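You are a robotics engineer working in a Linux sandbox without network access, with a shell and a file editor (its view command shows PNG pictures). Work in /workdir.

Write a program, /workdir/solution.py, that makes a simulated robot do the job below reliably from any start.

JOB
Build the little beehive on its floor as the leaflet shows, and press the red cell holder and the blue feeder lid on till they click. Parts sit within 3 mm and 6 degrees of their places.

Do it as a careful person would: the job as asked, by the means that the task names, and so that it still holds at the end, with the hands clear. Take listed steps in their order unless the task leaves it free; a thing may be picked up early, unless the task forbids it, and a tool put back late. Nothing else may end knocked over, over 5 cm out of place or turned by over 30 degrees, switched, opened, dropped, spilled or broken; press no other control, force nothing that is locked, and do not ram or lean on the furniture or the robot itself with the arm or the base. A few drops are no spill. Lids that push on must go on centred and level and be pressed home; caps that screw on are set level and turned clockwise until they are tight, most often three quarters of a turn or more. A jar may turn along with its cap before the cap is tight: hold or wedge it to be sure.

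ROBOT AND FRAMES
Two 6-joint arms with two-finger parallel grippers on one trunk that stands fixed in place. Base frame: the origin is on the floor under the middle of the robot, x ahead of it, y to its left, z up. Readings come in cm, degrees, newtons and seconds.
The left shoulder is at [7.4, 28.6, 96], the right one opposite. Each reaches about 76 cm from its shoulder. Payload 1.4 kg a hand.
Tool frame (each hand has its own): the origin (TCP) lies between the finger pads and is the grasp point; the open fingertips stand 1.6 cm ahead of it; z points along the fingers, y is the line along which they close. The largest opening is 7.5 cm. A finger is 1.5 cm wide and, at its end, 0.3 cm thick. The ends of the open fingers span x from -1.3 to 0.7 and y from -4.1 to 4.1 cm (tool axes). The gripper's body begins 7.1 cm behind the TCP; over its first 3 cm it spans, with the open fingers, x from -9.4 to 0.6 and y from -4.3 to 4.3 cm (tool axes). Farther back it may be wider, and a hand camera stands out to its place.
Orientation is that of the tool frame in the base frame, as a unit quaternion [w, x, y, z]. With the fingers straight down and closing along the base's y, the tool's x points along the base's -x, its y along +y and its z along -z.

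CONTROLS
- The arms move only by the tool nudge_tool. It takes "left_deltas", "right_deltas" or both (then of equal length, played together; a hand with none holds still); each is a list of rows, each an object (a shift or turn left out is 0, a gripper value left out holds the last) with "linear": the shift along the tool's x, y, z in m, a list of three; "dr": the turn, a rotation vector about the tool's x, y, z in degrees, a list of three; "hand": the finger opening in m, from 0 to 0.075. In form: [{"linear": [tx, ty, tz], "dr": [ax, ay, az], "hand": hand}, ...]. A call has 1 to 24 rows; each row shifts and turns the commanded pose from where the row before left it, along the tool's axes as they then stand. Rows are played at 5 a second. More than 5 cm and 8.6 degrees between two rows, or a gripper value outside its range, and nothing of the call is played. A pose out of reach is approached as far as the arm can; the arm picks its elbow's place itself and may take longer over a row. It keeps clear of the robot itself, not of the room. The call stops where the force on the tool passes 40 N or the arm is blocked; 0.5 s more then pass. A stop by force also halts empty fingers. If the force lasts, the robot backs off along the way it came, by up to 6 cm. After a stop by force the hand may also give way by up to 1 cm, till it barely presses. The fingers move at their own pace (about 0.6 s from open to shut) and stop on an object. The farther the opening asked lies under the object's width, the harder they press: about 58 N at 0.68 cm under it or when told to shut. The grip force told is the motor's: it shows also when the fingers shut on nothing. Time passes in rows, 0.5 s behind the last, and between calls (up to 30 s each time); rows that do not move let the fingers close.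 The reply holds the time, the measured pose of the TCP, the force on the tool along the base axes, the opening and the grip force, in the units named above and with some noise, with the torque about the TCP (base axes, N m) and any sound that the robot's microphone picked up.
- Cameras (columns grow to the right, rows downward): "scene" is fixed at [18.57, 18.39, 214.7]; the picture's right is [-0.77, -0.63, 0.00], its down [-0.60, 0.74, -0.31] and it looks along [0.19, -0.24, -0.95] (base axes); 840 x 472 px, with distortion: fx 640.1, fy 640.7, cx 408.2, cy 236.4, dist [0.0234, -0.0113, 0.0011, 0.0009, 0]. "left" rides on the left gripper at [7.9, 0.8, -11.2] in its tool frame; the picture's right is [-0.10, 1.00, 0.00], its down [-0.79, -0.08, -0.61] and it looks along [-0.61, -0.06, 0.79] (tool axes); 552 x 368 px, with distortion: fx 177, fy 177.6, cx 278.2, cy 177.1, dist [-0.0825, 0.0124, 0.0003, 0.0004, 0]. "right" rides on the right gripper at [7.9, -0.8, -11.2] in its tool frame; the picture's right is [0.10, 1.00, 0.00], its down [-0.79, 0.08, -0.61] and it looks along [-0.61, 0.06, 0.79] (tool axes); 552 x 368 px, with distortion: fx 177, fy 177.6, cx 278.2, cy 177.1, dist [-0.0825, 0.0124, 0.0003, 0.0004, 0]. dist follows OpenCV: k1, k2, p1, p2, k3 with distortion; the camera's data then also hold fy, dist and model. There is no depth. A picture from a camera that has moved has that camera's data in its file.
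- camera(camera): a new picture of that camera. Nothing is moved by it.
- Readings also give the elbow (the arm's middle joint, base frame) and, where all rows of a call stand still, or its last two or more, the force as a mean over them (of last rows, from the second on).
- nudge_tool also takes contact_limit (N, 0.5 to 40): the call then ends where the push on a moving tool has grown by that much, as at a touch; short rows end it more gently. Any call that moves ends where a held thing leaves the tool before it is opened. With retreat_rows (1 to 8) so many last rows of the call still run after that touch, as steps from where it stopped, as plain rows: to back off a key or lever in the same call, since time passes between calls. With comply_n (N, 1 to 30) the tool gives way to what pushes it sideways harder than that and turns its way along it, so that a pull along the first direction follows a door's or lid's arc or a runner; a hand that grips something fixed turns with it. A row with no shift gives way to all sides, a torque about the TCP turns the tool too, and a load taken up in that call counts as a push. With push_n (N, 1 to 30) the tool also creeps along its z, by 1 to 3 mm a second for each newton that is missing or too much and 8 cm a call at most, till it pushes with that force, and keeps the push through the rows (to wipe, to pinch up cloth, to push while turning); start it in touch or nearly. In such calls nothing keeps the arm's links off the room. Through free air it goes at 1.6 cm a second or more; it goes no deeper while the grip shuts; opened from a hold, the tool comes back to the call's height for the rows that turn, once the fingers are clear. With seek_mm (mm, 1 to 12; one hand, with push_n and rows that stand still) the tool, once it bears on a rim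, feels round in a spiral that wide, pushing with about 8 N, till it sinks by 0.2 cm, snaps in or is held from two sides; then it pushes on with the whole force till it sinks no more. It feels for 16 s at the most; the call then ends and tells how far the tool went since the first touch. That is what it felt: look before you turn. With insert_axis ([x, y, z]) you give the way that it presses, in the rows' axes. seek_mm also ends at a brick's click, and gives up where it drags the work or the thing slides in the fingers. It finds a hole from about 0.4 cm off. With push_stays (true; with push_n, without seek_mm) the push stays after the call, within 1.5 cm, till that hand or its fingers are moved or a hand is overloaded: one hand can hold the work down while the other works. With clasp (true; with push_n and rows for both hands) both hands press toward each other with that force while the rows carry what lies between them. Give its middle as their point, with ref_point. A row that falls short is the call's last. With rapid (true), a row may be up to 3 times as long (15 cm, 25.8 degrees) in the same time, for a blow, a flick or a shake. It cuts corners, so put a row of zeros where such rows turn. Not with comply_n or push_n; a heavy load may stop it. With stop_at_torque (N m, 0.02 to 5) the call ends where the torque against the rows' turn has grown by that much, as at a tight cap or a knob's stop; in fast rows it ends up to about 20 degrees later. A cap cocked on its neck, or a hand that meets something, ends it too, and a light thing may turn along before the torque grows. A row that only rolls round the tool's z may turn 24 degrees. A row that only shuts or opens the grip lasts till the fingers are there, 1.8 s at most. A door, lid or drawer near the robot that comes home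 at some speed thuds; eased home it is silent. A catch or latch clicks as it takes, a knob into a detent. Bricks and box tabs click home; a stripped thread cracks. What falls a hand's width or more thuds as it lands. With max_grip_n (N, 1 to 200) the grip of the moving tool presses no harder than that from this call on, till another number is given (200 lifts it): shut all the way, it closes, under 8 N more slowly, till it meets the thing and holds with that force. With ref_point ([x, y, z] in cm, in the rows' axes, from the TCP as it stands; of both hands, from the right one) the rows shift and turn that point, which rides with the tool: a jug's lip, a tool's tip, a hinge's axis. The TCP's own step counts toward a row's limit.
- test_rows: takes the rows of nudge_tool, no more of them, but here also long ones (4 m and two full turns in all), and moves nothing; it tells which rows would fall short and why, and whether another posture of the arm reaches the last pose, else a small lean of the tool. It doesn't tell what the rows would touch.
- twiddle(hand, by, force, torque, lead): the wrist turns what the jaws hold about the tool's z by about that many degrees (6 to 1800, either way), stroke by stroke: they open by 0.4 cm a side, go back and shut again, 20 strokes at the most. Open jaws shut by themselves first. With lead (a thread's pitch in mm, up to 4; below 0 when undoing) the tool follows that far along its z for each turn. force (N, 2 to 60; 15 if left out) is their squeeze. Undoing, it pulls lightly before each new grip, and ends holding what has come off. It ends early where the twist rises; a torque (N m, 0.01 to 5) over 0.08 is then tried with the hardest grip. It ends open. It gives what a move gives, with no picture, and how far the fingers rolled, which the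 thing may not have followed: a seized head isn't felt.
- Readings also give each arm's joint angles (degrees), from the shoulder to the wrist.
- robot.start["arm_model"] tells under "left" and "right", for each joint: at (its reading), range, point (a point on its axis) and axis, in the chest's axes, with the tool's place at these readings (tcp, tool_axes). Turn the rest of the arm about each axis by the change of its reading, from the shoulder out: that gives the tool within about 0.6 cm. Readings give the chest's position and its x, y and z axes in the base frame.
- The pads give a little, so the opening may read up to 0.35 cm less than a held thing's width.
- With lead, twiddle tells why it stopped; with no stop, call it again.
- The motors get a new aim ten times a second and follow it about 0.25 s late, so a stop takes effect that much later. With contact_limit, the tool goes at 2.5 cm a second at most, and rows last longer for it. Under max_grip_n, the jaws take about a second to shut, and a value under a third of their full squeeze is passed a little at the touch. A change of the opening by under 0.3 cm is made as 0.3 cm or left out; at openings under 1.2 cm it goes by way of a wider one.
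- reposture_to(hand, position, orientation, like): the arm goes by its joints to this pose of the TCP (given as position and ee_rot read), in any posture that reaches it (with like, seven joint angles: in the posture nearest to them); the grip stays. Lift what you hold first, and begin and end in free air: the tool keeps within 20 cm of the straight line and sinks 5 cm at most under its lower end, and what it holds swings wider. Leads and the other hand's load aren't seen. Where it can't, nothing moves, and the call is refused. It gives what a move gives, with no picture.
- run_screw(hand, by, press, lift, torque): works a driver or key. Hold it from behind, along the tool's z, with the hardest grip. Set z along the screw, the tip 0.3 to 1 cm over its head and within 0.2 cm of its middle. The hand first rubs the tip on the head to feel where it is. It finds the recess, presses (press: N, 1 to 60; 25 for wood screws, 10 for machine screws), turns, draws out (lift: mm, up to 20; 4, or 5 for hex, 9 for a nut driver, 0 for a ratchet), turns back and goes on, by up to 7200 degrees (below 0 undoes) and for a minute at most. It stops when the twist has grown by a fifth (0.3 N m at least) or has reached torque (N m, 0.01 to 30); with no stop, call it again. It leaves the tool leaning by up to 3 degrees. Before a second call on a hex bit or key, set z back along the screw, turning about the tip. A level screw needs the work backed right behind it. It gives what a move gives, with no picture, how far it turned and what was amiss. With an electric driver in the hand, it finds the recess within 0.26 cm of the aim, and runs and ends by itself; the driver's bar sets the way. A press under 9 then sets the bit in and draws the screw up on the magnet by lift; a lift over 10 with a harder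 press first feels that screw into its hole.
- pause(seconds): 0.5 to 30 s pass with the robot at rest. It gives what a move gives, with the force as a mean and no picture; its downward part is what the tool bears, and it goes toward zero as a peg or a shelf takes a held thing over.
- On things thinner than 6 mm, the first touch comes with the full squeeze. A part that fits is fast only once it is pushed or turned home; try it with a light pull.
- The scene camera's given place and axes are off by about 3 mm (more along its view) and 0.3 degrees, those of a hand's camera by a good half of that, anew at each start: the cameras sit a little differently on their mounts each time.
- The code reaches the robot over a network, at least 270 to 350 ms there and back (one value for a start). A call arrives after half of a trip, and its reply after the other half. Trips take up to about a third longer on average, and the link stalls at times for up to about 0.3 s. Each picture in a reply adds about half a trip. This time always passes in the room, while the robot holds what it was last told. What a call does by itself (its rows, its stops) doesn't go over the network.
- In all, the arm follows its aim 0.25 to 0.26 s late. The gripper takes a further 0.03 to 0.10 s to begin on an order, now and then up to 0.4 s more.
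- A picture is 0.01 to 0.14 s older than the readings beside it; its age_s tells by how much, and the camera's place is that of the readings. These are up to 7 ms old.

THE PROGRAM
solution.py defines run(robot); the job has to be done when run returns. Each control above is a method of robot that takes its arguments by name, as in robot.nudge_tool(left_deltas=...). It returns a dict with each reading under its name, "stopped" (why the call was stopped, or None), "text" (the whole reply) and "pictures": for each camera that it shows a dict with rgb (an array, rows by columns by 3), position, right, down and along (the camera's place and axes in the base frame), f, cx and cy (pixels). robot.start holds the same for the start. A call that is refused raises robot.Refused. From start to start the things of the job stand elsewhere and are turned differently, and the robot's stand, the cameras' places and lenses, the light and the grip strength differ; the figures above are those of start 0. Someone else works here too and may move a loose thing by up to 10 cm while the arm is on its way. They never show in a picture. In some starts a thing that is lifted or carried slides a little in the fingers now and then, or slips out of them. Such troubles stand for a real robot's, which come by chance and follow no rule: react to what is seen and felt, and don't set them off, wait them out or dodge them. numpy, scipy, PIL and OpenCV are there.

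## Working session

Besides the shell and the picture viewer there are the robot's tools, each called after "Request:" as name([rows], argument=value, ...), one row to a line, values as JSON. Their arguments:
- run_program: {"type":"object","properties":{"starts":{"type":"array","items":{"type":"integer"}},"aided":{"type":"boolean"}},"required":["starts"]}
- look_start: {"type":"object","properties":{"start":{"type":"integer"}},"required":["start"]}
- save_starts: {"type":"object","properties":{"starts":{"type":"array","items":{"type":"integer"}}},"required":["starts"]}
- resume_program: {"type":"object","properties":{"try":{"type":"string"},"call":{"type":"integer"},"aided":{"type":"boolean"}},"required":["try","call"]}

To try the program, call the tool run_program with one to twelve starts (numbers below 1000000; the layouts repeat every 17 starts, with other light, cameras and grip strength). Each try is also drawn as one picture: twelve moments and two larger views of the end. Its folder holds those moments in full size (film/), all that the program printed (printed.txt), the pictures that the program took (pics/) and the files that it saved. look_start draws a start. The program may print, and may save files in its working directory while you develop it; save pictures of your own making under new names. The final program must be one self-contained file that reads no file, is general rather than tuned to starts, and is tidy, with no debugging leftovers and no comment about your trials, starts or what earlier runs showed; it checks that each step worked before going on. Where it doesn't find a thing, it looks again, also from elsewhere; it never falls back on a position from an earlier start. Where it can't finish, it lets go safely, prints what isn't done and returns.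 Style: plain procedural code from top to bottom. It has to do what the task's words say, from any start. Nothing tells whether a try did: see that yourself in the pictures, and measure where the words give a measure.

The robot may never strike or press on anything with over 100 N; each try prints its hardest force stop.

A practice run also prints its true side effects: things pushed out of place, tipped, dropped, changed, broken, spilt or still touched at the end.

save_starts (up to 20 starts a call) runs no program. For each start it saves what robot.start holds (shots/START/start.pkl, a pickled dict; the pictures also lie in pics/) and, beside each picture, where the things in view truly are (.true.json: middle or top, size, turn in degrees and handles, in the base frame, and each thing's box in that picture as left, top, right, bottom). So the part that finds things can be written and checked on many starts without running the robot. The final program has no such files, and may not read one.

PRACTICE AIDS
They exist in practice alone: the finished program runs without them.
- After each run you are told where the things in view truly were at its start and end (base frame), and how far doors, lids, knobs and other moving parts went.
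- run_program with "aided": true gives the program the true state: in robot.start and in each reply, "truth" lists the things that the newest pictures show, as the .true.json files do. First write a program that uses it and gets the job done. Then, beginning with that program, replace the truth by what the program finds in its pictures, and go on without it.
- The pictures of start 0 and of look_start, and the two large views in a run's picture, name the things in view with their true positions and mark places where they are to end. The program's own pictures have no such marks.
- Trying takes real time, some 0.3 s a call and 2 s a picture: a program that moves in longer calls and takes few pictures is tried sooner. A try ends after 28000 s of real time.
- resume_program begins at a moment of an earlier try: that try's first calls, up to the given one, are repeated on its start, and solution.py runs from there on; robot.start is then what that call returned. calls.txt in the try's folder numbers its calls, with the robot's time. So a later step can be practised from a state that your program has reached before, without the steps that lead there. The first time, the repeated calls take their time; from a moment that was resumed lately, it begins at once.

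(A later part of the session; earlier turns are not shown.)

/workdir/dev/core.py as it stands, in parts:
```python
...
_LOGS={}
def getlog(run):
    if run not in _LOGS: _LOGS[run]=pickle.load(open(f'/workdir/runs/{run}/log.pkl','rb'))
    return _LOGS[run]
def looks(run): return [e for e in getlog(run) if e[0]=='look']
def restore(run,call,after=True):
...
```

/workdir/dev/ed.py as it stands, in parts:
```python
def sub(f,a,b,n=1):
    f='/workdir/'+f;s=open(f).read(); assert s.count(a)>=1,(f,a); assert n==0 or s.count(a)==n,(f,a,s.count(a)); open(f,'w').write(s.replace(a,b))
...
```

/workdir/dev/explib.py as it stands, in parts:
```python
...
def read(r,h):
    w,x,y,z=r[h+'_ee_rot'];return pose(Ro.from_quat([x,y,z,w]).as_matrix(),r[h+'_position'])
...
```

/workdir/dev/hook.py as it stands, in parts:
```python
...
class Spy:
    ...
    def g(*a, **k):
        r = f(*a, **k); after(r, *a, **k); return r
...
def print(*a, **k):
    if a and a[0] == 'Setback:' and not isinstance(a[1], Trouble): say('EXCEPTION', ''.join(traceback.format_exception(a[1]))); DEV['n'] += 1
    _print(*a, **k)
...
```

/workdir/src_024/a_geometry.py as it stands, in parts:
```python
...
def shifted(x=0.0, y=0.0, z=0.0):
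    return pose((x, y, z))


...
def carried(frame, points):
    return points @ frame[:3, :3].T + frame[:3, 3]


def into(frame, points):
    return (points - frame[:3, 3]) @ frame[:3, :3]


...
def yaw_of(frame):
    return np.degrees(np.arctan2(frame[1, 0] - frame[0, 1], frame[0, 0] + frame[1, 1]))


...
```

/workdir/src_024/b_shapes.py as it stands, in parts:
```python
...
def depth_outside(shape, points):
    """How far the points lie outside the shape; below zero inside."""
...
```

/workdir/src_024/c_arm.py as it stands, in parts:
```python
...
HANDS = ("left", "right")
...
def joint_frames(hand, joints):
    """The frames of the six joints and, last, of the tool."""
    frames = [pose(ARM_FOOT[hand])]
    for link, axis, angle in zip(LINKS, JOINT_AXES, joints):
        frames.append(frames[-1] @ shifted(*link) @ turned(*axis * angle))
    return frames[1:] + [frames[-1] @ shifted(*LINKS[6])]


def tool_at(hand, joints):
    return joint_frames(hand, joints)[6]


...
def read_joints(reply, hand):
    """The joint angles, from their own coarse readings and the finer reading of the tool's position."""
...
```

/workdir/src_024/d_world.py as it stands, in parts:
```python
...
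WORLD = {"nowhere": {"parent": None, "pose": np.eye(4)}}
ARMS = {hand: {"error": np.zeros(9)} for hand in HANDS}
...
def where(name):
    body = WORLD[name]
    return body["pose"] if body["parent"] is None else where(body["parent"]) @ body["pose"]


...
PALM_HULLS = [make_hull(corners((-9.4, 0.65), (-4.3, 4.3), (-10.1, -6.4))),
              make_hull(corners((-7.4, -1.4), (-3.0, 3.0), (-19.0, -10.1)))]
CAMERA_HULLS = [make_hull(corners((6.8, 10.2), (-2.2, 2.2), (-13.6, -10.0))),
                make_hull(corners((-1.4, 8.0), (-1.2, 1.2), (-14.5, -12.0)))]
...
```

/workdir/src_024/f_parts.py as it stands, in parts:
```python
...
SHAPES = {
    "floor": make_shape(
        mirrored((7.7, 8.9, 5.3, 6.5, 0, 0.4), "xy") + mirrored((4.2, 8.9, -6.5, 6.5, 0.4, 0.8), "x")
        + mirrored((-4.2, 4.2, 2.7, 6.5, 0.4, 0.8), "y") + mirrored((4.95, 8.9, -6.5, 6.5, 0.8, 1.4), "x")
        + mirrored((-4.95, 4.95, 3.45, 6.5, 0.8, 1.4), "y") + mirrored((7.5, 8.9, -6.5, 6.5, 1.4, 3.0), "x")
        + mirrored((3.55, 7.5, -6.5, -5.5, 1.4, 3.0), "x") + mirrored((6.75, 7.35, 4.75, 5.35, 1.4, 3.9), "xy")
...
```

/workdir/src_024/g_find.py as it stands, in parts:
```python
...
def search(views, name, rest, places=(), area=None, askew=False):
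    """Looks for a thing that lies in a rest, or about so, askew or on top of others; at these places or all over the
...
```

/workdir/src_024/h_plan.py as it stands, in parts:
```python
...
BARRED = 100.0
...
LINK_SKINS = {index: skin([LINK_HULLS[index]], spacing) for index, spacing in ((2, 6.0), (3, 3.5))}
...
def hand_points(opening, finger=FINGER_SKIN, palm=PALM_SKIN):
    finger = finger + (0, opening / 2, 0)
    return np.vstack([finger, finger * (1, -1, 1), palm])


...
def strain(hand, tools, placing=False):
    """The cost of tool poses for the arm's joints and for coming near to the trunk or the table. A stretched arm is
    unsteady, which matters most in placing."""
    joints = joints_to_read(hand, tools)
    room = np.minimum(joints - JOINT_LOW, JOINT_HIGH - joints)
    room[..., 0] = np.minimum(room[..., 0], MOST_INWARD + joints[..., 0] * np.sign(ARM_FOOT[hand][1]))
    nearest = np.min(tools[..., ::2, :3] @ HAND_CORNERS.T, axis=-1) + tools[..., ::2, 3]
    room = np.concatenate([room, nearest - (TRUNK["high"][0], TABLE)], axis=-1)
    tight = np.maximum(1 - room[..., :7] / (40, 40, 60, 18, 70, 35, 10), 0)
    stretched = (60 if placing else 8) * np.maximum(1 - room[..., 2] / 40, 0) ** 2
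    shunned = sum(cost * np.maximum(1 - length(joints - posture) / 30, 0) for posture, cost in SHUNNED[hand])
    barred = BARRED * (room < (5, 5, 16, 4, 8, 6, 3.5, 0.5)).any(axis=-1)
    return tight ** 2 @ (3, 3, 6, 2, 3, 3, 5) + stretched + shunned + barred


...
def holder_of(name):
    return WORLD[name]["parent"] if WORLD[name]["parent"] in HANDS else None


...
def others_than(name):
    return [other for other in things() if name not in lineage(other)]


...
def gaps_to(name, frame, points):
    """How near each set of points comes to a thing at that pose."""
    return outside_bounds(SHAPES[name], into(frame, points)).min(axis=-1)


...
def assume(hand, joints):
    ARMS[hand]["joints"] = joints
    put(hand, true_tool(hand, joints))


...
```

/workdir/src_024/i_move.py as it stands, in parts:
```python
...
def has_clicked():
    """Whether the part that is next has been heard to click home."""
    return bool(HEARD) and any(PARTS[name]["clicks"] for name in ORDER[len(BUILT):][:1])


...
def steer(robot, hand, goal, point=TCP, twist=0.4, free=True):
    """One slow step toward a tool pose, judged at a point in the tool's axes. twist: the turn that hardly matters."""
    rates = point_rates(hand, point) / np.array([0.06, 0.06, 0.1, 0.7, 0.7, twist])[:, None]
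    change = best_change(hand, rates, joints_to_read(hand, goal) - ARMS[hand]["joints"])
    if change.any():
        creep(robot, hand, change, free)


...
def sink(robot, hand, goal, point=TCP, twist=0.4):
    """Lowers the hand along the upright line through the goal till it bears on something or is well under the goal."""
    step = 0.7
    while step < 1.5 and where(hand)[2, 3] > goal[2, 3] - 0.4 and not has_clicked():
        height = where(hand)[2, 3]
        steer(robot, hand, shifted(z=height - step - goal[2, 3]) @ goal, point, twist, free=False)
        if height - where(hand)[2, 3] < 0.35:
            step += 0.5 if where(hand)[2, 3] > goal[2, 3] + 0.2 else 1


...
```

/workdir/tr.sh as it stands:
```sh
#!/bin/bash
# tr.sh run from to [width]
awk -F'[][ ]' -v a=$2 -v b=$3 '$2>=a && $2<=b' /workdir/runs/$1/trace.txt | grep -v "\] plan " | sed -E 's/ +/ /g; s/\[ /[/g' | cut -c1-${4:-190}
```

View /workdir/v/s.png

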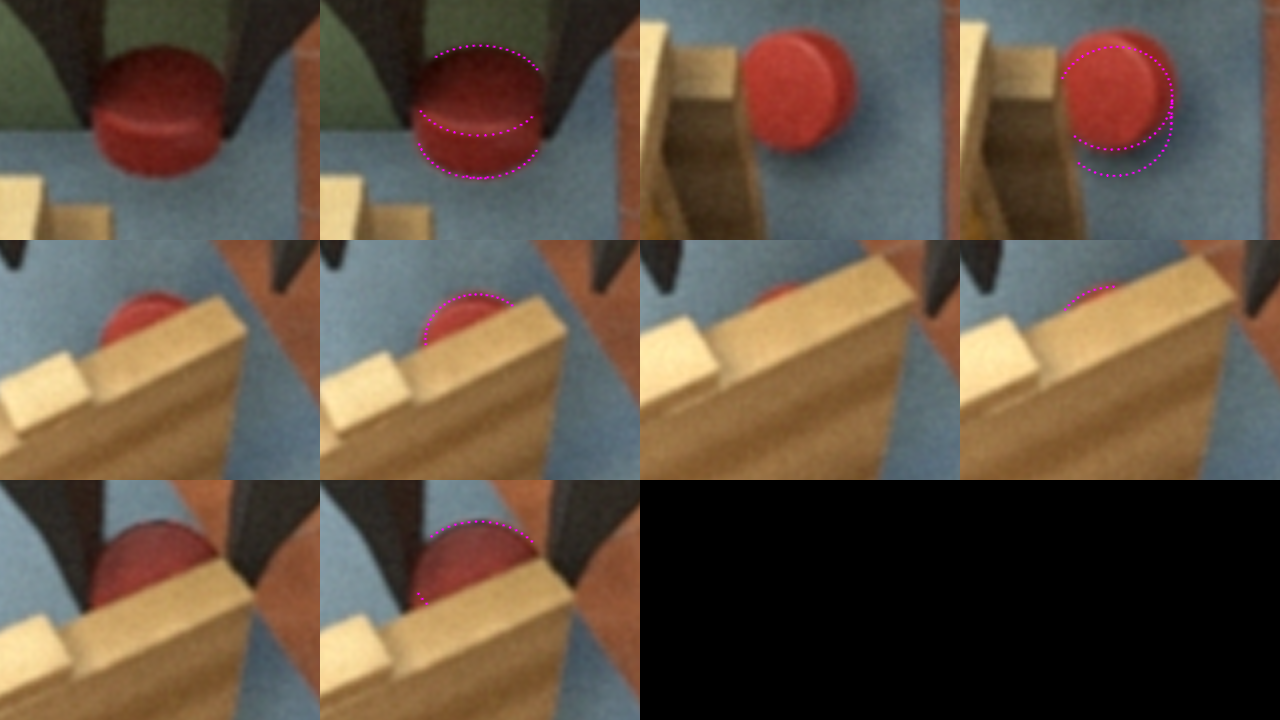

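```bash
cd /workdir/dev && export OMP_NUM_THREADS=1 OPENBLAS_NUM_THREADS=1 && cat > t1.py <<'E'
from core import *
run='025_start33';ims=[]
V,e=restore(run,129)
r=[x for x in getlog(run) if x[0]=='call' and x[1]==133][0][3]
assume('right',read_joints(r,'right'))
print(where('holder')[:3,3], where('right'), ARMS['right']['error'])
pts=carried(where('right'),hand_points(2.6))
for n in others_than('holder'):
    d=depth_outside(SHAPES[n],into(where(n),pts))
    if d.min()<6: print(n,d.min(),hand_points(2.6)[d.argmin()],pts[d.argmin()],where(n)[:3,3],yaw_of(where(n)))
fr=joint_frames('right',ARMS['right']['joints'])
for i,p in LINK_SKINS.items():
    q=carried(fr[i],p);print(i,q[:,2].min(),{n:round(float(gaps_to(n,where(n),q)),1) for n in others_than('holder') if gaps_to(n,where(n),q)<8})
th=e[7]['things'] if isinstance(e[7],dict) else e[7]
for t in th: print(t['name'],t['centre'],t['yaw'],t.get('size'))
E
python t1.py; ls ../runs/025_start33/film | head -20
```

```text
[ 54.33 -38.    74.86] [[ -0.97  -0.02   0.23  53.89]
 [ -0.01   1.     0.04 -38.1 ]
 [ -0.23   0.03  -0.97  77.82]
 [  0.     0.     0.     1.  ]] [ 0.12 -0.68  0.39 -0.34 -0.23  1.95 -0.31  0.47 -0.17]
stand 2.5352258587659167 [ 0.65  1.3  -4.2 ] [ 52.27 -36.95  81.8 ] [ 42.62 -29.59  74.  ] -84.02772604084167
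box 0.9168146517774001 [-5.19  2.86 -4.37] [ 57.88 -35.34  83.35] [ 64.66 -29.96  74.  ] 96.50459366050377
frame 3 3.0947818716903024 [ 0.65  4.3  -6.4 ] [ 51.72 -34.03  84.03] [ 42.97 -32.97  75.2 ] -84.02772604084167
frame 4 2.4701441366358328 [ 10.2    0.73 -10.  ] [ 41.66 -37.81  85.22] [ 43.32 -36.35  75.2 ] -84.02772604084167
dummy 5.392148783990189 [ 0.65  4.3  -6.4 ] [ 51.72 -34.03  84.03] [ 42.62 -29.59  75.2 ] -84.02772604084167
2 96.74743252879894 {}
3 91.00811231117146 {}
hive floor [62.4, -8.9, 75.9] 11.0 [17.8, 16.0, 3.9]
floor grille [58.6, 27.2, 74.8] 0.0 [9.6, 6.6, 1.6]
entrance block [52.1, -20.6, 74.8] 90.0 [6.8, 1.2, 1.6]
brood box [64.8, -30.6, 78.9] -83.0 [17.8, 13.0, 9.8]
comb frame [42.0, -23.5, 79.0] -84.0 [1.6, 12.0, 7.6]
comb frame [42.4, -26.8, 79.0] -84.0 [1.6, 12.0, 7.6]
comb frame [43.1, -33.6, 79.0] -84.0 [1.6, 12.0, 7.6]
comb frame [43.5, -37.0, 79.0] -84.0 [1.6, 12.0, 7.6]
dummy board [42.8, -30.2, 79.0] -84.0 [1.6, 12.0, 7.6]
crown board [40.5, 17.8, 75.2] 83.0 [17.8, 13.0, 2.4]
feeder dish [34.5, 33.6, 75.5] 85.0 [6.0, 6.0, 3.0]
feeder cup [32.1, -32.8, 74.9] 71.0 [2.5, 2.5, 1.9]
hive roof [60.4, 10.8, 77.9] 180.0 [20.0, 15.2, 7.8]
queen cell holder [53.7, -38.2, 79.9] 70.0 [2.8, 2.8, 2.0]
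feeder lid [44.8, 35.5, 74.9] -97.0 [6.0, 6.0, 1.8]
frame stand [42.8, -30.2, 78.1] -84.0 [17.0, 12.6, 8.2]
00_0s.png
01_80s.png
02_203s.png
03_498s.png
04_758s.png
05_1159s.png
06_1473s.png
07_1600s.png
08_1657s.png
09_1736s.png
10_1793s.png
11_1924s.png
```

```bash
cd /workdir && grep -n "TROUBLE\|TEXT\|STOPPED" runs/025_start31/trace.txt | cut -c1-260 | head -20; N=$(grep -m1 "TROUBLE" runs/025_start31/trace.txt | sed -E 's/^\[([0-9]+).*/\1/'); ./tr.sh 025_start31 $((N-8)) $((N+85)) 170 | grep -v "aim \|bear "
```

```text
614:[612 1240s] TEXT heard: snap
627:[624 1269s] TEXT right hand out of reach, approached as far as the arm can: row 4 (row 4: the arm would meet the robot's body; short by 0.6 cm and 0.0 degrees)
629:[625 1270s] TROUBLE the right arm was hindered
649:[649 1322s] TEXT right hand out of reach, approached as far as the arm can: row 5 (row 5: the arm would meet the robot's body; short by 0.6 cm and 0.0 degrees)
651:[650 1323s] TROUBLE the right arm was hindered
668:[672 1373s] TEXT right hand out of reach, approached as far as the arm can: row 1 (row 1: the arm would meet the robot's body; short by 0.4 cm and 1.0 degrees)
670:[673 1374s] TROUBLE the right arm was hindered
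781:[802 1637s] TEXT heard: snap
[618 1251s] look 0.9s all 0.90 l:0.11,0.2 r:0.02,0.0 | floor n194 s0.82 c0.46 e0.90 d0.01,0.1 | crown n625 s0.92 c0.55 e0.93 d0.03,0.2 | holder n141 s0.97 c0.86 e0.95 d0.
[618 1251s] === build_in holder None
[620 1260s] travel left [15. -32. 110. 78. 0. 0.] err [0.96 -1. -0.33 0.47 1.04 0.99]
[622 1267s] travel right [43. 5. 140. 30. -11. -61.] err [-0.35 0.31 -0.4 0.72 -0.3 0.48]
[623 1267s] look 0.5s all 0.83 r:0.69,1.0 | dish n427 s0.90 c0.76 e0.90 d0.29,0.0
[624 1269s] TEXT right hand out of reach, approached as far as the arm can: row 4 (row 4: the arm would meet the robot's body; short by 0.6 cm and 0.0 degrees)
[625 1270s] RESYNC right
[625 1270s] TROUBLE the right arm was hindered
[628 1275s] creep r ask [0.01 0.01 0.97] got [0.15 0.13 1.06] dq [0. -2.55 0. 1.63 0. 0. ] err [-0.01 -0.29 0.04 -0.33 0. -0.02]
[629 1278s] creep r ask [-0.02 -0.02 2.33] got [0.21 0.07 2.61] dq [0. -2.97 -3.74 8.15 0. 0. ] err [-0.21 -0.63 -0.09 0. 0. -0.09]
[631 1280s] travel left [15. -32. 110. 78. 0. 0.] err [0.51 -0.5 -0.13 0.68 0.69 0.5 ]
[633 1286s] travel right [-15. -32. 110. 78. 0. 0.] err [-0.14 -0.21 0.59 -0.7 -0.26 -0.41]
[636 1286s] look 1.7s all 0.93 l:0.12,0.2 r:0.18,0.3
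[638 1296s] travel left [-33. 33. 73. 66. 40. -3.] err [0.19 -0.3 -0.59 -0.19 -0.34 0.27]
[640 1301s] travel right [15. 10. 116. 60. -32. -52.] err [0.16 0.08 -0.02 -0.07 0.69 0.59]
[642 1301s] look 1.1s all 0.90 l:0.63,1.8 r:0.48,0.6
[642 1301s] find dish 2 1.00 None [24.55 -14.4 74. ] 5 tilt 0
[644 1314s] travel right [31. 8. 138. 39. -27. -94.] err [0.12 -0.03 -0.53 0.26 -0.25 0.9 ]
[645 1314s] look 0.5s all 0.84 r:0.23,0.5 | dish n420 s0.92 c0.88 e0.92 d0.01,0.0
[646 1317s] creep r ask [0.06 0.04 -2.5 ] got [-0.21 -0.11 -2.71] dq [0. 4.53 2.15 -6.35 0. -1.17] err [-0.03 0.5 0.13 0.19 -0.07 0.18]
[647 1319s] creep r ask [0.29 0.17 0.2 ] got [0.4 0.18 0.27] dq [0. -0.59 0. -0.37 0. 0. ] err [-0.12 -0.24 0.05 -0.15 0.01 0.1 ]
[648 1319s] look 0.4s all 0.85 r:0.06,0.3 | dish n390 s0.95 c0.86 e0.94 d0.03,0.0
[649 1322s] TEXT right hand out of reach, approached as far as the arm can: row 5 (row 5: the arm would meet the robot's body; short by 0.6 cm and 0.0 degrees)
[650 1323s] RESYNC right
[650 1323s] TROUBLE the right arm was hindered
[653 1328s] creep r ask [0.01 0.01 0.98] got [0.16 0.1 1.16] dq [0. -2.49 0. 1.88 0. 0. ] err [0. -0.51 0.03 -0.06 -0. 0. ]
[654 1330s] creep r ask [-0.02 -0.01 2.25] got [0.28 0.19 2.43] dq [0. -3.68 -2.67 7.46 0. 0. ] err [0.03 -0.52 0.03 -0.5 -0.02 -0.11]
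[656 1336s] travel left [15. -32. 110. 78. 0. 0.] err [0.98 -0.76 -0.08 0.26 1.12 0.79]
[659 1343s] travel right [-15. -32. 110. 78. 0. 0.] err [0.2 -0.24 0.61 -0.27 -0.2 -0. ]
[662 1343s] look 1.7s all 0.93 l:0.06,0.1 r:0.09,0.1
[664 1354s] travel left [-36. -1. 117. 40. 46. 65.] err [0.24 -0.11 0.02 0.42 -0.33 -0.25]
[666 1360s] travel right [15. 10. 116. 60. -32. -52.] err [-0.2 -0.14 0.12 0.06 0.58 0.29]
[668 1360s] look 1.1s all 0.90 l:0.73,1.6 r:0.47,0.8
[668 1360s] find dish 2 1.11 None [24.52 -14.38 74. ] -27 tilt 0
[670 1371s] travel right [39. -2. 148. 18. -11. -36.] err [-0.25 -0.2 -0.42 1.08 -0.19 -0.2 ]
[671 1371s] look 0.5s all 0.85 r:0.38,0.6 | dish n428 s0.93 c0.81 e0.93 d0.02,0.0
[672 1373s] TEXT right hand out of reach, approached as far as the arm can: row 1 (row 1: the arm would meet the robot's body; short by 0.4 cm and 1.0 degrees)
[673 1374s] RESYNC right
[673 1374s] TROUBLE the right arm was hindered
[678 1384s] travel left [15. -32. 110. 78. 0. 0.] err [0.61 -0.75 -0.86 0.78 0.68 0.6 ]
[680 1390s] travel right [-15. -32. 110. 78. 0. 0.] err [-0.42 0.37 0.14 0.34 -0.48 -0.51]
[683 1390s] look 1.7s all 0.93 l:0.12,0.2 r:0.03,0.1
[685 1400s] travel left [-33. 13. 102. 46. 37. -21.] err [0.21 -0.83 0.26 0.28 -0.31 0.19]
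[687 1405s] travel right [12. 1. 126. 51. -32. -38.] err [0.19 -0.48 -0.09 0.27 0.61 0.68]
[689 1405s] look 1.1s all 0.90 l:0.62,1.9 r:0.33,0.7
[689 1405s] find dish 2 0.98 None [24.5 -14.38 74. ] -4 tilt 0
[691 1420s] travel right [33. 6. 140. 35. 3. 97.] err [-0.28 -0.52 0.21 0.14 -0.3 -0.27]
[692 1420s] look 0.5s all 0.86 r:0.12,0.7 | dish n418 s0.93 c0.54 e0.92 d0.02,0.0
[693 1423s] creep r ask [0.23 0.15 -2.31] got [0.29 0.2 -2.36] dq [0. 6.23 0. -4.59 0. -0.65] err [-0.04 0.2 -0.06 -0.19 -0.07 0.05]
[694 1423s] look 0.3s all 0.87 r:0.03,0.0 | dish n424 s0.92 c0.53 e0.92 d0.01,0.0
[695 1427s] creep r ask [0. 0. -2.21] got [-0.24 -0.15 -2.37] dq [0. 3.56 2.81 -7.56 0. 0. ] err [0.01 0.24 0.24 0.11 -0. 0.11]
[696 1429s] creep r ask [0.24 0.2 0.03] got [0.38 0.36 0.01] dq [-0.29 0. 0. -0.73 -0.52 -0.28] err [0.1 0.01 0.04 -0.55 -0.08 0.27]
[697 1430s] grip right 0 5.87 60.4
[698 1433s] creep r ask [0.26 0.17 3.4 ] got [0.64 0.44 3.66] dq [0. -7.42 -2.44 9.81 0. 0. ] err [0.08 -0.54 -0.25 -0.24 0.02 -0.09]
[699 1433s] look 0.4s all 0.86 r:0.05,0.3 | dish n403 s0.94 c0.43 e0.93 d0.04,0.8
[699 1433s] === pick dish None
[701 1439s] travel left [15. -32. 110. 78. 0. 0.] err [0.96 -0.61 -0.65 0.38 1.14 0.59]
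[704 1448s] travel right [42. 30. 78. 74. 1. 87.] err [-0.3 -0.69 0.37 0.54 0.09 -0.29]
[706 1452s] travel left [-3. 4. 109. 51. 56. -6.] err [0.31 0.11 -0.7 0.74 -0.35 0.36]
[708 1452s] look 1.7s all 0.88 l:0.40,1.0 r:0.28,0.5 | dish n618 s0.92 c0.22 e0.92 d0.02,0.2 MISS [-0.11 -0.35 4.22 -0.32 0.61 -0. ] | floor n213 s0.92 c0.70 e0.81 d0.02,
[709 1458s] creep r ask [0.09 0.41 -2.94] got [0.1 0.22 -2.8 ] dq [0.36 0. 6.64 -7.75 0. 1.51] err [-0.22 -0.11 -0.14 0.46 -0.02 -0.21]
```

```bash
cd /workdir/dev && export OMP_NUM_THREADS=1 OPENBLAS_NUM_THREADS=1 && cat > t2.py <<'E'
from core import *
import re,os
for run in sorted(os.listdir('/workdir/runs')):
    if run[:3] not in ('020','022','024','025','019') or not os.path.exists(f'/workdir/runs/{run}/log.pkl'): continue
    L=open(f'/workdir/runs/{run}/trace.txt').read().split('\n');out=[]
    for i,l in enumerate(L):
        m=re.search(r'=== set_down (.*) None',l)
        if not m: continue
        name=m[1];g=next(x for x in L[i::-1] if '] grip' in x);call=int(g[1:].split()[0])
        try: e=[x for x in looks(run) if x[1]<call][-1]
        except Exception: continue
        W,A=copy.deepcopy(e[4])[:2];WORLD.clear();WORLD.update(W)
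        for h in HANDS: ARMS[h].clear();ARMS[h].update(A[h])
        h=holder_of(name)
        if not h: continue
        r=[x for x in getlog(run) if x[0]=='call' and x[1]==call-1]
        if not r: continue
        assume(h,read_joints(r[0][3],h));ev=re.findall(name+r' n(\d+) s\S+ c\S+ e(\S+) d([\d.]+)',L[i-1])
        out.append(f"{name} {carried(where(name),SHAPES[name]['points'])[:,2].min()-74:.2f}/{where(name)[2,3]-74:.2f} e{ev[0][1] if ev else '?'}")
    print(run,'; '.join(out));_LOGS.clear() if '_LOGS' in globals() else 0
E
sed -i 's/_LOGS.clear() if .*$/import core;core._LOGS.clear()/' t2.py; python t2.py
```

```text
019_start1 frame 2 -0.13/-0.12 e0.94; dish 0.12/3.11 e0.90; block -0.12/-0.07 e0.96
019_start4 frame 1 -0.04/0.59 e0.89; frame 1 0.07/0.11 e0.83; holder -0.31/-0.31 e0.94; dummy 1.30/1.94 e0.56; dish -0.05/-0.04 e0.88; block 0.13/0.17 e0.95
019_start9 block -0.13/-0.08 e0.94; holder -0.29/1.07 e0.73; holder 0.19/0.22 e0.88; frame 3 -0.07/-0.05 e0.90; cup -0.18/-0.16 e0.89; grille 0.12/0.18 e0.95
020_start18 grille 0.19/0.20 e0.95; dish 0.24/0.26 e0.94; holder -0.13/-0.13 e0.94; floor -0.09/-0.00 e0.80
020_start19 grille 0.05/0.08 e0.91; block -0.16/-0.16 e0.91; holder -0.22/-0.20 e0.82; cup -0.05/-0.03 e0.95; floor -0.25/-0.19 e0.88
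020_start21 grille 0.08/0.20 e0.82; dish -0.01/0.01 e0.88; holder -0.12/-0.11 e0.89; floor -0.15/-0.10 e0.81
020_start23 grille -0.17/-0.10 e0.95; dish 0.14/0.15 e0.92; block 0.57/0.57 e0.77; floor 0.38/0.53 e0.81; block -0.30/-0.29 e0.86
020_start25 grille -0.04/-0.01 e0.87; dish 0.03/0.05 e0.93; block -0.02/0.02 e0.95; holder -0.27/-0.26 e0.96; floor -0.18/-0.14 e0.82
020_start28 grille 0.03/0.17 e0.86; dish 0.13/0.14 e0.92; block -0.20/-0.16 e0.96; holder -0.15/-0.14 e0.89; floor -0.13/-0.08 e0.82
020_start32 grille 0.03/0.06 e0.87; block -0.07/-0.06 e0.96; holder -0.08/-0.07 e0.96; floor -0.23/-0.15 e0.90
025_start17 grille -0.15/-0.10 e0.87; dish -0.06/-0.04 e0.90; block -0.04/-0.02 e0.96; floor -0.13/-0.01 e0.81
025_start24 grille -0.18/-0.10 e0.93; block -0.12/-0.10 e0.96; holder -0.18/-0.17 e0.95; floor -0.04/0.01 e0.82
025_start26 grille 0.02/0.12 e0.96; dish 0.21/0.22 e0.84; floor -0.12/-0.01 e0.77; block -0.22/-0.21 e0.93
025_start30 grille -0.05/0.04 e0.82; dish 0.26/0.29 e0.80; floor 0.01/0.09 e0.87
025_start31 grille -0.01/0.03 e0.89; block -0.16/-0.11 e0.94; holder -0.44/-0.43 e0.90; floor -0.05/-0.03 e0.88
025_start33 grille 0.04/0.07 e0.81; dish 0.03/0.04 e0.92; block 0.02/0.03 e0.96; holder 0.85/0.86 e0.52; floor -0.10/-0.03 e0.88
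025_start37 grille 0.56/0.64 e0.94; dish -0.03/-0.01 e0.96; block -0.16/-0.15 e0.96; holder -0.14/-0.14 e0.96; floor -0.11/-0.10 e0.87
025_start49 grille -0.03/-0.00 e0.91; block -0.12/-0.11 e0.96; holder 0.13/0.13 e0.94; floor -0.07/-0.06 e0.84
```

```bash
cd /workdir && grep -c "robot's body" runs/*/trace.txt | grep -v ":0" | tail -20; cd dev && export OMP_NUM_THREADS=1 OPENBLAS_NUM_THREADS=1 && cat > t3.py <<'E'
from core import *
import re,os,core
bad=[];good=[]
def feats(h,j):
    t=tool_at(h,j);fr=joint_frames(h,j)
    P=carried(t,PALM_HULLS[0]['corners']);C=carried(t,CAMERA_HULLS[0]['corners']);B=carried(t,PALM_HULLS[1]['corners'])
    L={i:carried(fr[i],p) for i,p in LINK_SKINS.items()}
    return np.array([t[0,3],t[1,3],t[2,3],P[:,0].min(),C[:,0].min(),B[:,0].min(),L[3][:,0].min(),L[2][:,0].min()])
for run in sorted(os.listdir('/workdir/runs')):
    if run[:3] not in ('020','025','019','018','017') or not os.path.exists(f'/workdir/runs/{run}/log.pkl'): continue
    T=open(f'/workdir/runs/{run}/trace.txt').read()
    ev={int(a):b for a,b in re.findall(r"\[(\d+) \d+s\] TEXT (\w+) hand out of reach.*robot's body",T)}
    try: log=getlog(run)
    except Exception: continue
    for e in log:
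        if e[0]!='call': continue
        for h in HANDS:
            j=read_joints(e[3],h)
            if ev.get(e[1])==h: print('BAD',run,e[1],h,j.round(),feats(h,j).round(1))
            elif tool_at(h,j)[0,3]<30 and tool_at(h,j)[2,3]<85: good.append((run,e[1],h,j,feats(h,j)))
    core._LOGS.clear()
seen=set()
for g in sorted(good,key=lambda g:g[4][3:7].min()):
    k=(g[0],g[1]//15)
    if k in seen: continue
    seen.add(k);print('ok',g[0],g[1],g[2],g[3].round(),g[4].round(1))
    if len(seen)>14: break
E
python t3.py
```

```text
runs/012_start14/trace.txt:1
runs/025_start31/trace.txt:3
BAD 025_start31 624 right [ 43.   8. 140.  28. -11. -61.] [ 23.8 -14.4  80.   17.9  24.1  19.9  18.5   7.2]
BAD 025_start31 649 right [ 31.  16. 139.  29. -28. -94.] [ 24.  -14.7  77.5  17.8  28.5  20.9  21.8  12. ]
BAD 025_start31 672 right [ 39.  -2. 147.  19. -11. -36.] [ 23.3 -14.9  81.3  18.2  17.9  19.2  16.    3.9]
ok 025_start31 670 right [ 39.  -2. 147.  19. -11. -36.] [ 23.4 -14.9  81.3  18.2  17.9  19.2  16.    3.9]
ok 025_start31 678 right [ 39.  -2. 147.  19. -11. -36.] [ 23.3 -14.9  81.2  18.2  17.9  19.3  16.    3.9]
ok 025_start31 695 right [ 33.  16. 143.  23.   2.  97.] [ 23.5 -14.5  76.4  19.4  17.1  21.5  20.7  12. ]
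ok 025_start31 646 right [ 31.  13. 139.  33. -28. -94.] [ 23.5 -14.9  78.7  17.4  28.1  20.6  21.5  10.6]
ok 017_start39 23 left [-49.  17. 135.  -7.  25.  38.] [26.8 -1.2 81.2 21.4 25.  22.7 17.6  9.1]
ok 025_start31 644 right [ 31.   8. 137.  39. -27. -93.] [ 23.9 -14.7  81.4  17.7  28.2  20.8  21.6   8.2]
ok 025_start31 622 right [ 42.   6. 139.  31. -11. -61.] [ 23.6 -14.7  81.1  17.7  23.7  19.7  18.3   6.2]
ok 025_start31 25 left [-58.  24. 117.  20.   9.  30.] [25.1 -1.3 80.5 20.6 22.5 21.6 18.2  9. ]
ok 019_start9 165 right [ 15.  11. 147.  24.  36.  81.] [ 27.3 -30.7  78.2  21.8  19.7  22.5  22.3  11.9]
ok 025_start37 60 left [-48.  48.  86.  50.  28. -79.] [24.6 -8.6 81.3 24.3 19.7 28.  29.3 16.3]
ok 025_start26 605 right [  9.   7. 148.  22.  28.  74.] [ 27.3 -31.   78.3  22.   20.   23.   22.7  10.9]
ok 019_start9 163 right [ 15.   5. 144.  32.  36.  81.] [ 27.8 -30.4  80.9  22.1  20.1  22.9  22.7   8.7]
ok 025_start30 36 left [-58.  31. 106.  33.   3.  20.] [25.9 -0.9 80.3 21.2 21.1 22.5 20.4 10.2]
ok 017_start39 46 left [-52.  51.  78.  47.  23. -91.] [ 26.7 -13.5  81.   25.3  20.5  28.6  29.   15.6]
ok 017_start39 44 left [-52.  55.  78.  43.  23. -91.] [ 26.7 -13.6  77.8  25.3  20.6  28.7  29.2  16.5]
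```

```bash
cd /workdir && python - <<'E'
import sys;sys.path.insert(0,'dev')
from ed import *
sub('src/h_plan.py',"""    barred = BARRED * (room < (5, 5, 16, 4, 8, 6, 3.5, 0.5)).any(axis=-1)
""","""    barred = BARRED * (room < (5, 5, 16, 4, 8, 6, 3.5, 0.5)).any(axis=-1) + 5 * (room[..., 6] < 5.2)
""")
sub('src/i_move.py','''    step = 0.7
    while step < 1.5 and where(hand)[2, 3] > goal[2, 3] - 0.4 and not has_clicked():
        height = where(hand)[2, 3]
        steer(robot, hand, shifted(z=height - step - goal[2, 3]) @ goal, point, twist, free=False)
        if height - where(hand)[2, 3] < 0.35:
            step += 0.5 if where(hand)[2, 3] > goal[2, 3] + 0.2 else 1
''','''    step, height = 0.7, where(hand)[2, 3] - goal[2, 3]
    while step < (2.5 if height > 0.75 else 1.5) and height > -0.4 and not has_clicked():
        steer(robot, hand, shifted(z=height - step) @ goal, point, twist, free=False)
        before, height = height, where(hand)[2, 3] - goal[2, 3]
        if before - height < 0.35:
            step += 0.5 if height > 0.2 else 1
''')
E
grep -n "TROUBLE\|STOPPED" runs/025_start30/trace.txt runs/025_start49/trace.txt runs/025_start17/trace.txt runs/025_start24/trace.txt | cut -c1-200; N=$(grep -m1 "TROUBLE the roof" runs/025_start30/trace.txt | sed -E 's/^\[([0-9]+).*/\1/'); ./tr.sh 025_start30 $((N-28)) $((N+1)) 330 | sed -E 's/ dq .*//; s/\| floor[^|]*//'
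```

```text
runs/025_start30/trace.txt:727:[760 1504s] TROUBLE the roof doesn't sit right
runs/025_start49/trace.txt:248:[199 424s] TROUBLE the box isn't where it was expected
runs/025_start49/trace.txt:659:[662 1324s] TROUBLE the right hand is blocked
runs/025_start49/trace.txt:768:[787 1576s] STOPPED nudge_tool stopped in row 4 (left hand): the arm was blocked; the commanded pose is now the measured one
runs/025_start49/trace.txt:771:[788 1576s] TROUBLE the left arm was hindered
runs/025_start49/trace.txt:778:[794 1584s] TROUBLE the lid doesn't sit right
runs/025_start49/trace.txt:837:[852 1696s] TROUBLE the fingers missed the roof
runs/025_start49/trace.txt:858:[873 1741s] TROUBLE the fingers missed the roof
runs/025_start49/trace.txt:892:[905 1807s] TROUBLE the roof has swung in the fingers
runs/025_start49/trace.txt:936:[957 1913s] TROUBLE the roof doesn't sit right
runs/025_start17/trace.txt:54:[22 61s] TROUBLE the grille isn't where it was expected
runs/025_start24/trace.txt:638:[647 1336s] TROUBLE the lid isn't where it was expected
[732 1455s] creep l RU ask [0.01 0.01 -0.2 ] got [-0.01 0.03 -0.06]
[732 1455s] poised roof miss 0.816 h 0.62
[734 1455s] look 1.0s all 0.89 l:0.03,0.1 r:0.02,0.0 | roof n545 s0.90 c0.53 e0.89 d0.01,0.0 MISS [0.11 0. 2.1 -0.15 0.43 -0.23] | box n86 s0.78 c0.97 e0.89 d0.00,0.0
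[735 1460s] creep l RU ask [-0.01 -0.02 -0.17] got [-0.02 -0.03 0.28]
[736 1462s] creep l RU ask [0.01 0. -0.44] got [0.06 0.08 -0.52]
[737 1465s] creep l RU ask [-0.03 -0.04 -0. ] got [-0.06 -0.08 0.04]
[738 1468s] creep l RU ask [0.04 0.03 0. ] got [0.02 0.02 -0. ]
[738 1468s] poised roof miss 1.007 h 0.45
[740 1468s] look 1.0s all 0.90 l:0.02,0.1 r:0.04,0.1 | roof n547 s0.90 c0.53 e0.90 d0.01,0.0 MISS [0.02 -0.11 1.88 -0.3 0.69 0.71] | box n86 s0.95 c0.97 e0.87 d0.01,0.0
[741 1472s] creep l RU ask [0.06 -0. 0.02] got [-0.04 0.05 -0.03]
[742 1475s] creep l RU ask [0.08 -0.07 0.05] got [0.06 0. 0.04]
[743 1478s] creep l RU ask [0.03 -0.06 0.03] got [0. -0.02 0.01]
[744 1480s] creep l RU ask [0.03 -0.04 0.02] got [0.11 -0.1 -0.01]
[744 1480s] poised roof miss 1.936 h 0.43
[746 1480s] look 1.1s all 0.90 l:0.03,0.0 r:0.03,0.1 | roof n553 s0.91 c0.54 e0.91 d0.01,0.1 MISS [0.2 -0.02 1.86 -0.01 0.29 0.12] | box n86 s0.98 c0.95 e0.89 d0.01,0.0
[747 1484s] creep l ask [0.01 -0.01 -0.93] got [0.03 0.03 -0.76]
[749 1484s] look 1.1s all 0.90 l:0.05,0.1 r:0.03,0.1 | roof n539 s0.91 c0.59 e0.90 d0.02,0.1 MISS [-0.06 -0.13 1.12 0.27 1.01 1.58] | box n87 s1.00 c0.84 e0.75 d0.03,0.2
[750 1489s] creep l ask [-0. 0. -0.51] got [-0.02 0.01 -0.08]
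[752 1489s] look 1.1s all 0.89 l:0.00,0.1 r:0.02,0.1 | roof n535 s0.91 c0.58 e0.90 d0.01,0.0 MISS [-0.11 -0.12 1.05 0.25 1.1 1.65] | box n35 s1.00 c0.85 e0.75 d0.02,0.0
[752 1489s] === pass_rim roof None
[753 1493s] creep l ask [-0.01 0.04 -0.67] got [-0.17 0.03 -0.6 ]
[754 1495s] creep l ask [0.18 -0.08 -0.7 ] got [-0.05 -0.04 -0.08]
[755 1497s] creep l ask [0.3 -0.09 -1.2 ] got [-0.01 -0.02 -0.08]
[756 1499s] grip left 4.18 4.17 0.1
[757 1501s] creep l ask [0.01 -0.01 1. ] got [-0.04 0.1 0.84]
[758 1504s] creep l ask [0.23 -0.29 3.67] got [0.17 -0.21 3.77]
[760 1504s] look 1.0s all 0.87 l:0.41,0.4 r:0.28,0.3 | box n30 s1.00 c0.94 e0.90 d0.01,0.1 | roof n631 s0.90 c0.55 e0.90 d0.15,0.6 MISS [-0.09 -0.28 0.12 -0.03 0.51 1.21]
[760 1504s] TROUBLE the roof doesn't sit right
[761 1507s] bear 0 [-0.5, -0.4, -0.5] [39.6 -9.39 99.39]
```

```bash
cd /workdir && ./tr.sh 025_start49 640 960 300 | sed -E 's/ dq .*//; s/\| floor[^|]*//; s/ err \[.*//' | grep -v "aim \|bear 0\|poised\| RU " | awk '{print}' | sed -n '1,400p' | awk -F'[][ ]' '($2>=652 && $2<=663) || ($2>=772 && $2<=795) || ($2>=838 && $2<=958)' | cut -c1-230
```

```text
[653 1306s] travel right [14. 16. 129. 3. -11. -18.]
[654 1306s] look 0.5s all 0.83 r:0.19,0.5 | dish n403 s0.91 c0.81 e0.90 d0.01,0.0
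[655 1310s] creep r ask [-0.16 0.15 -2.69] got [-0.06 0.08 -2.9 ]
[656 1310s] look 0.3s all 0.83 r:0.09,0.3 | dish n358 s0.97 c0.81 e0.96 d0.01,0.0
[657 1313s] creep r ask [0.02 0.03 -1.91] got [0.65 0.3 -0.93]
[658 1315s] creep r ask [-0.67 -0.22 -0.99] got [-0.02 0.04 -0.02]
[659 1317s] creep r ask [-0.65 -0.26 -0.97] got [0.04 -0.02 0.02]
[660 1319s] creep r ask [-0.71 -0.24 -1. ] got [0.28 0.1 -0.03]
[661 1322s] creep r ask [-0.97 -0.33 -0.99] got [-0.05 0.01 -0.02]
[662 1324s] creep r ask [-0.92 -0.35 -0.96] got [-0.05 -0.02 0.02]
[662 1324s] TROUBLE the right hand is blocked
[772 1547s] look 1.5s all 0.89 l:0.39,0.5 r:0.22,0.6 | lid n386 s0.83 c0.82 e0.83 d0.09,0.5 MISS [0.01 0.28 3.65 0.3 0.31 -0. ] | dish n601 s0.88 c0.27 e0.89 d0.02,0.0
[773 1552s] creep l ask [0.24 -0.31 -2.54] got [0.39 -0.34 -2.35]
[775 1552s] look 1.1s all 0.84 l:0.13,0.2 r:0.02,0.2 | lid n393 s0.81 c0.82 e0.81 d0.01,0.1 MISS [0. -0.17 1.26 -0.51 0.12 0. ] | dish n430 s0.83 c0.19 e0.79 d0.01,0.0
[778 1557s] look 1.0s all 0.85 l:0.05,0.1 r:0.03,0.1 | lid n389 s0.81 c0.82 e0.80 d0.01,0.1 MISS [0.04 -0.1 1.27 -0.45 -0.16 0. ] | dish n434 s0.84 c0.18 e0.81 d0.01,0.0
[779 1562s] creep l ask [-0.06 0.04 -1.35] got [-0.01 0.03 -1.11]
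[781 1562s] look 1.0s all 0.87 l:0.03,0.1 r:0.01,0.1 | lid n314 s0.84 c0.81 e0.84 d0.04,1.0 MISS [0. 0.02 0.12 1.58 0.21 0. ] | dish n296 s0.86 c0.11 e0.86 d0.00,0.0
[781 1562s] === pass_rim lid None
[782 1566s] creep l ask [0.01 -0. -0.69] got [0.04 0.05 -0.02]
[783 1568s] bear 8 [0.6, 0.5, 7.4] [49.54 -5.18 91.29]
[784 1570s] bear 11 [1.1, -1.3, 9.7] [49.43 -5.19 91.17]
[785 1572s] bear 14 [1.4, -1.4, 14.3] [49.32 -5.13 90.99]
[786 1573s] bear 17 [1.7, -1.2, 16.6] [49.25 -5.14 90.87]
[787 1576s] STOPPED nudge_tool stopped in row 4 (left hand): the arm was blocked; the commanded pose is now the measured one
[787 1576s] TEXT stopped in row 4 (left hand): the arm was blocked; the commanded pose is now the measured one
[788 1576s] RESYNC left
[788 1576s] TROUBLE the left arm was hindered
[788 1576s] === press_home left None
[790 1579s] grip left 3.8100000000000005 3.81 0.0
[791 1581s] creep l ask [0.02 -0.01 1. ] got [0. -0.06 0.85]
[792 1584s] creep l ask [0.18 -0.14 3.64] got [0.28 -0.22 3.84]
[794 1584s] look 1.0s all 0.89 l:0.13,0.1 r:0.08,0.2 | dish n286 s0.83 c0.13 e0.86 d0.03,0.0 | lid n446 s0.89 c0.99 e0.88 d0.10,1.4 MISS [0. 0.03 0.09 0.78 -0.15 -0. ]
[794 1584s] TROUBLE the lid doesn't sit right
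[838 1670s] grip right 3.84 3.84 0.1
[839 1672s] creep r ask [0.01 0.01 1. ] got [0.11 0.07 1.16]
[840 1675s] creep r ask [0.11 0.06 3.35] got [0.06 0.09 3.7 ]
[842 1675s] look 1.0s all 0.89 l:0.07,0.1 r:0.17,0.5 | dish n270 s0.89 c0.13 e0.90 d0.04,0.0 | lid n403 s0.91 c0.98 e0.90 d0.13,0.3 MISS [-0.03 -0.01 0.02 -0.46 0.39 0. ]
[842 1675s] === build_in lid None
[844 1682s] travel left [-8. 58. 56. 24. 37. 36.]
[845 1682s] look 0.5s all 0.76 l:0.10,1.0 | roof n348 s0.80 c0.67 e0.80 d0.11,0.2
[846 1685s] creep l ask [0.04 0.02 -2.85] got [0.13 0.02 -2.62]
[847 1687s] creep l ask [-0.11 -0.06 -0.2 ] got [-0.11 -0.06 -0.2 ]
[848 1687s] look 0.3s all 0.70 l:0.12,0.3 | roof n365 s0.72 c0.81 e0.72 d0.02,0.0
[849 1690s] creep l ask [0.03 0.04 -2.12] got [0.13 0.03 -1.75]
[850 1692s] creep l ask [-0.13 0.02 -0.38] got [-0.2 0.01 -0.29]
[851 1695s] grip left 0 0.0 40.3
[852 1696s] grip left 7.4 7.39 0.1
[852 1696s] TROUBLE the fingers missed the roof
[854 1700s] creep l ask [0. -0. 0.99] got [-0.23 0.04 0.32]
[855 1703s] creep l ask [0.35 -0.05 3.15] got [0.19 -0. 2.36]
[858 1710s] travel left [15. -32. 110. 78. 0. 0.]
[860 1715s] travel right [-15. -32. 110. 78. 0. 0.]
[863 1715s] look 1.7s all 0.83 l:0.07,0.1 r:0.14,0.1
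[865 1726s] travel left [-3. 68. 39. 38. 52. 50.]
[866 1726s] look 0.5s all 0.68 l:0.41,0.8 | roof n265 s0.63 c0.72 e0.63 d0.45,6.5
[867 1730s] creep l ask [0.88 -0.69 -2.38] got [0.72 -0.69 -2.61]
[868 1732s] creep l ask [-0.1 -0.03 0.28] got [-0.21 0.06 0.19]
[869 1732s] look 0.4s all 0.71 l:0.16,0.2 | roof n293 s0.69 c0.84 e0.69 d0.01,0.2
[870 1736s] creep l ask [0.27 0.07 -2.08] got [0.48 0.03 -1.47]
[871 1738s] creep l ask [-0.24 0.02 -0.62] got [-0.27 0.04 -0.49]
[872 1739s] grip left 0 0.0 45.7
[873 1741s] grip left 6.4 6.4 0.1
[873 1741s] TROUBLE the fingers missed the roof
[875 1745s] creep l ask [-0. 0. 1.] got [0.07 -0.01 0.79]
[876 1748s] creep l ask [0. -0. 2.69] got [0.06 0.01 2.5 ]
[877 1750s] creep l ask [0.15 -0.01 3.48] got [0.11 -0.11 3.51]
[880 1757s] travel left [15. -32. 110. 78. 0. 0.]
[880 1757s] travel right [-15. -32. 110. 78. 0. 0.]
[883 1757s] look 1.3s all 0.80 l:0.13,0.1 r:0.03,0.1
[883 1757s] find roof 3 1.01 None [67.48 13.66 74. ] 103 tilt 0
[885 1769s] travel left [-11. 26. 109. -3. 21. 63.]
[887 1775s] travel right [25. 45. 58. 30. -26. -24.]
[889 1775s] look 0.7s all 0.81 l:0.37,1.4 r:0.60,1.2
[889 1775s] find roof 2 0.45 None [67.23 13.54 74. ] 104 tilt 0
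[891 1782s] travel left [-7. 66. 40. 34. 40. 39.]
[892 1782s] look 0.4s all 0.76 l:0.52,1.1 | roof n228 s0.85 c0.77 e0.84 d0.23,0.4
[893 1785s] creep l ask [0.3 -0.04 3.51] got [0.89 -0.15 5.95]
[895 1789s] travel left [-5. 69. 37. 35. 50. 49.]
[896 1789s] look 0.3s all 0.78 l:0.20,0.4 | roof n194 s0.89 c0.75 e0.88 d0.04,0.2
[897 1793s] creep l ask [-0.35 0.06 -2.54] got [-0.41 0.01 -3.26]
[898 1795s] creep l ask [0.07 0.01 0.71] got [-0.29 -0.05 -0.18]
[899 1797s] creep l ask [0.37 0.09 0.88] got [0.53 0.01 1.07]
[900 1799s] creep l ask [-0.18 0.03 -0.13] got [-0.01 0.11 0.27]
[901 1799s] look 0.3s all 0.80 l:0.14,0.2 | roof n249 s0.73 c0.78 e0.73 d0.06,0.2
[902 1802s] creep l ask [-0.08 -0.11 -2.65] got [0.09 -0.08 -2.61]
[903 1804s] grip left 0 1.97 59.4
[904 1807s] creep l ask [0.13 -0.03 3.48] got [0.12 -0.03 3.29]
[905 1807s] look 0.3s all 0.69 l:0.19,0.2 | roof n225 s0.65 c0.29 e0.65 d0.44,2.6
[905 1807s] swing roof 5
[905 1807s] TROUBLE the roof has swung in the fingers
[910 1821s] travel left [15. -32. 110. 78. 0. 0.]
[912 1826s] travel right [-15. -32. 110. 78. 0. 0.]
[915 1826s] swing roof 0
[915 1826s] look 1.7s all 0.90 l:0.69,4.0 r:0.18,0.2 | roof n680 s0.91 c0.27 e0.91 d0.44,1.7
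[918 1844s] travel left [-53. 25. 87. 16. -46. -29.]
[920 1848s] travel right [-3. 38. 71. 61. -54. 3.]
[922 1848s] look 1.3s all 0.84 l:1.39,2.0 r:0.72,0.5 | roof n746 s0.83 c0.25 e0.82 d0.28,0.6 MISS [0.52 -1.44 5.6 -2.51 0.62 -1.52] | box n111 s0.93 c0.97 e0.86 d0.03,0.2
[923 1853s] creep l ask [0.61 -1.09 -0.75] got [0.39 -0.69 -1.58]
[924 1855s] creep l ask [0.25 -0.37 0.83] got [0.07 -0.09 0.14]
[925 1857s] creep l ask [0.14 -0.19 0.66] got [0.14 -0.17 0.66]
[927 1857s] look 0.9s all 0.81 l:0.02,0.1 r:0.03,0.3 | roof n754 s0.79 c0.26 e0.79 d0.00,0.1 MISS [-0.11 -0.07 4.8 0.88 0.79 -0.19] | box n114 s0.94 c0.98 e0.82 d0.01,0.0
[928 1862s] creep l ask [0.18 -0.31 -2.6 ] got [0.19 -0.32 -2.44]
[930 1862s] look 0.9s all 0.79 l:0.08,0.0 r:0.05,0.1 | roof n754 s0.79 c0.29 e0.78 d0.08,0.1 MISS [-0.08 -0.03 2.32 -0.02 -0.64 0.35] | box n114 s0.91 c0.97 e0.76 d0.02,0.0
[936 1874s] look 0.9s all 0.81 l:0.06,0.1 r:0.06,0.2 | roof n746 s0.77 c0.34 e0.77 d0.05,0.1 MISS [0.05 -0.02 2. -0.33 -1.03 -0.44] | box n115 s0.95 c0.97 e0.84 d0.02,0.1
[940 1882s] look 1.0s all 0.80 l:0.08,0.1 r:0.05,0.2 | roof n750 s0.77 c0.31 e0.76 d0.02,0.1 MISS [0.02 0.08 1.84 0.02 -1.1 0.19] | box n118 s0.85 c0.97 e0.83 d0.01,0.0
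[946 1894s] look 0.9s all 0.80 l:0.03,0.1 r:0.06,0.1 | roof n748 s0.77 c0.31 e0.77 d0.02,0.1 MISS [-0.14 0.18 2.03 -0.07 -0.68 0.01] | box n117 s0.89 c0.97 e0.82 d0.01,0.0
[947 1898s] creep l ask [-0. 0. -1.07] got [0.01 -0.01 -1.26]
[949 1898s] look 1.0s all 0.82 l:0.05,0.2 r:0.06,0.1 | roof n730 s0.81 c0.34 e0.81 d0.02,0.1 MISS [0.02 -0.02 0.77 -1.38 -1.62 -0.1 ] | box n61 s0.97 c0.95 e0.75 d0.02,0.0
[949 1898s] === pass_rim roof None
[950 1902s] creep l ask [-0.1 0.14 -0.73] got [-0.07 0.18 -0.51]
[951 1904s] creep l ask [-0.02 0.02 -0.64] got [0.01 0.01 -0.03]
[952 1906s] creep l ask [0.04 -0.08 -1.18] got [0.1 -0.09 -0.23]
[953 1908s] grip left 4.17 4.17 0.0
[954 1910s] creep l ask [0.02 0. 0.98] got [-0.06 -0.1 1.16]
[955 1913s] creep l ask [0.22 -0.12 3.28] got [0.09 -0.1 3.17]
[957 1913s] look 0.9s all 0.82 l:0.41,1.5 r:0.16,0.4 | box n61 s0.97 c0.93 e0.81 d0.02,0.1 | roof n548 s0.80 c0.68 e0.80 d0.13,1.3 MISS [-0.08 0.06 0.05 0.19 0.16 -1.49]
[957 1913s] TROUBLE the roof doesn't sit right
```

```bash
cd /workdir && python - <<'E'
import re,glob
for f in sorted(glob.glob('runs/0[12][0-9]_*/trace.txt')):
    if f[5:8]<'017': continue
    L=open(f).read().split('\n');out=[]
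    for i,l in enumerate(L):
        if '=== press_home' in l:
            j=i-1;seg=[]
            while j>0 and ('bear' in L[j] or 'TEXT' in L[j] or 'STOPPED' in L[j] or 'RESYNC' in L[j] or 'TROUBLE' in L[j]): seg.append(L[j]);j-=1
            F=[int(m) for s in seg for m in re.findall(r'bear (\d+)',s)]
            t=' '.join(seg);name=re.findall(r'pass_rim (\w+)',' '.join(L[j-8:j+1]))
            out.append(f"{name[-1] if name else '?'} {l.split()[-2][0]} {max(F) if F else 0}{' snap' if 'snap' in t else ' NONE'}{' BLK' if 'blocked' in t else ''}{' F' if 'force' in t and 'STOPPED' in t else ''}")
    if out: print(f[5:-10],' | '.join(out))
E
```

```text
017_start34 holder r 20 snap | lid l 25 snap
017_start35 holder r 29 NONE BLK | holder r 29 NONE BLK | lid l 15 snap
017_start39 holder r 20 snap | lid l 20 snap
017_start41 holder r 25 snap | lid l 20 snap
017_start45 holder r 35 NONE | holder r 25 snap | lid l 15 snap
020_start18 holder r 25 snap | lid l 25 snap
020_start19 holder r 25 snap | lid l 25 snap
020_start21 holder r 25 snap | lid l 20 snap
020_start23 holder r 25 snap | lid l 20 snap
020_start25 holder r 25 snap | lid l 20 snap
020_start28 holder r 25 snap | lid l 15 snap BLK
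020_start32 holder l 25 snap | lid l 15 NONE BLK | lid r 25 snap
025_start17 holder r 23 snap | lid l 17 snap
025_start24 holder r 20 snap | lid l 20 snap
025_start26 holder r 23 snap | lid l 23 snap
025_start30 holder r 20 snap | lid l 14 snap
025_start31 holder l 26 snap | lid l 17 snap
025_start33 holder r 35 NONE
025_start37 holder l 23 snap | lid l 11 snap
025_start49 holder l 23 snap | lid l 17 NONE BLK | lid r 23 snap
```

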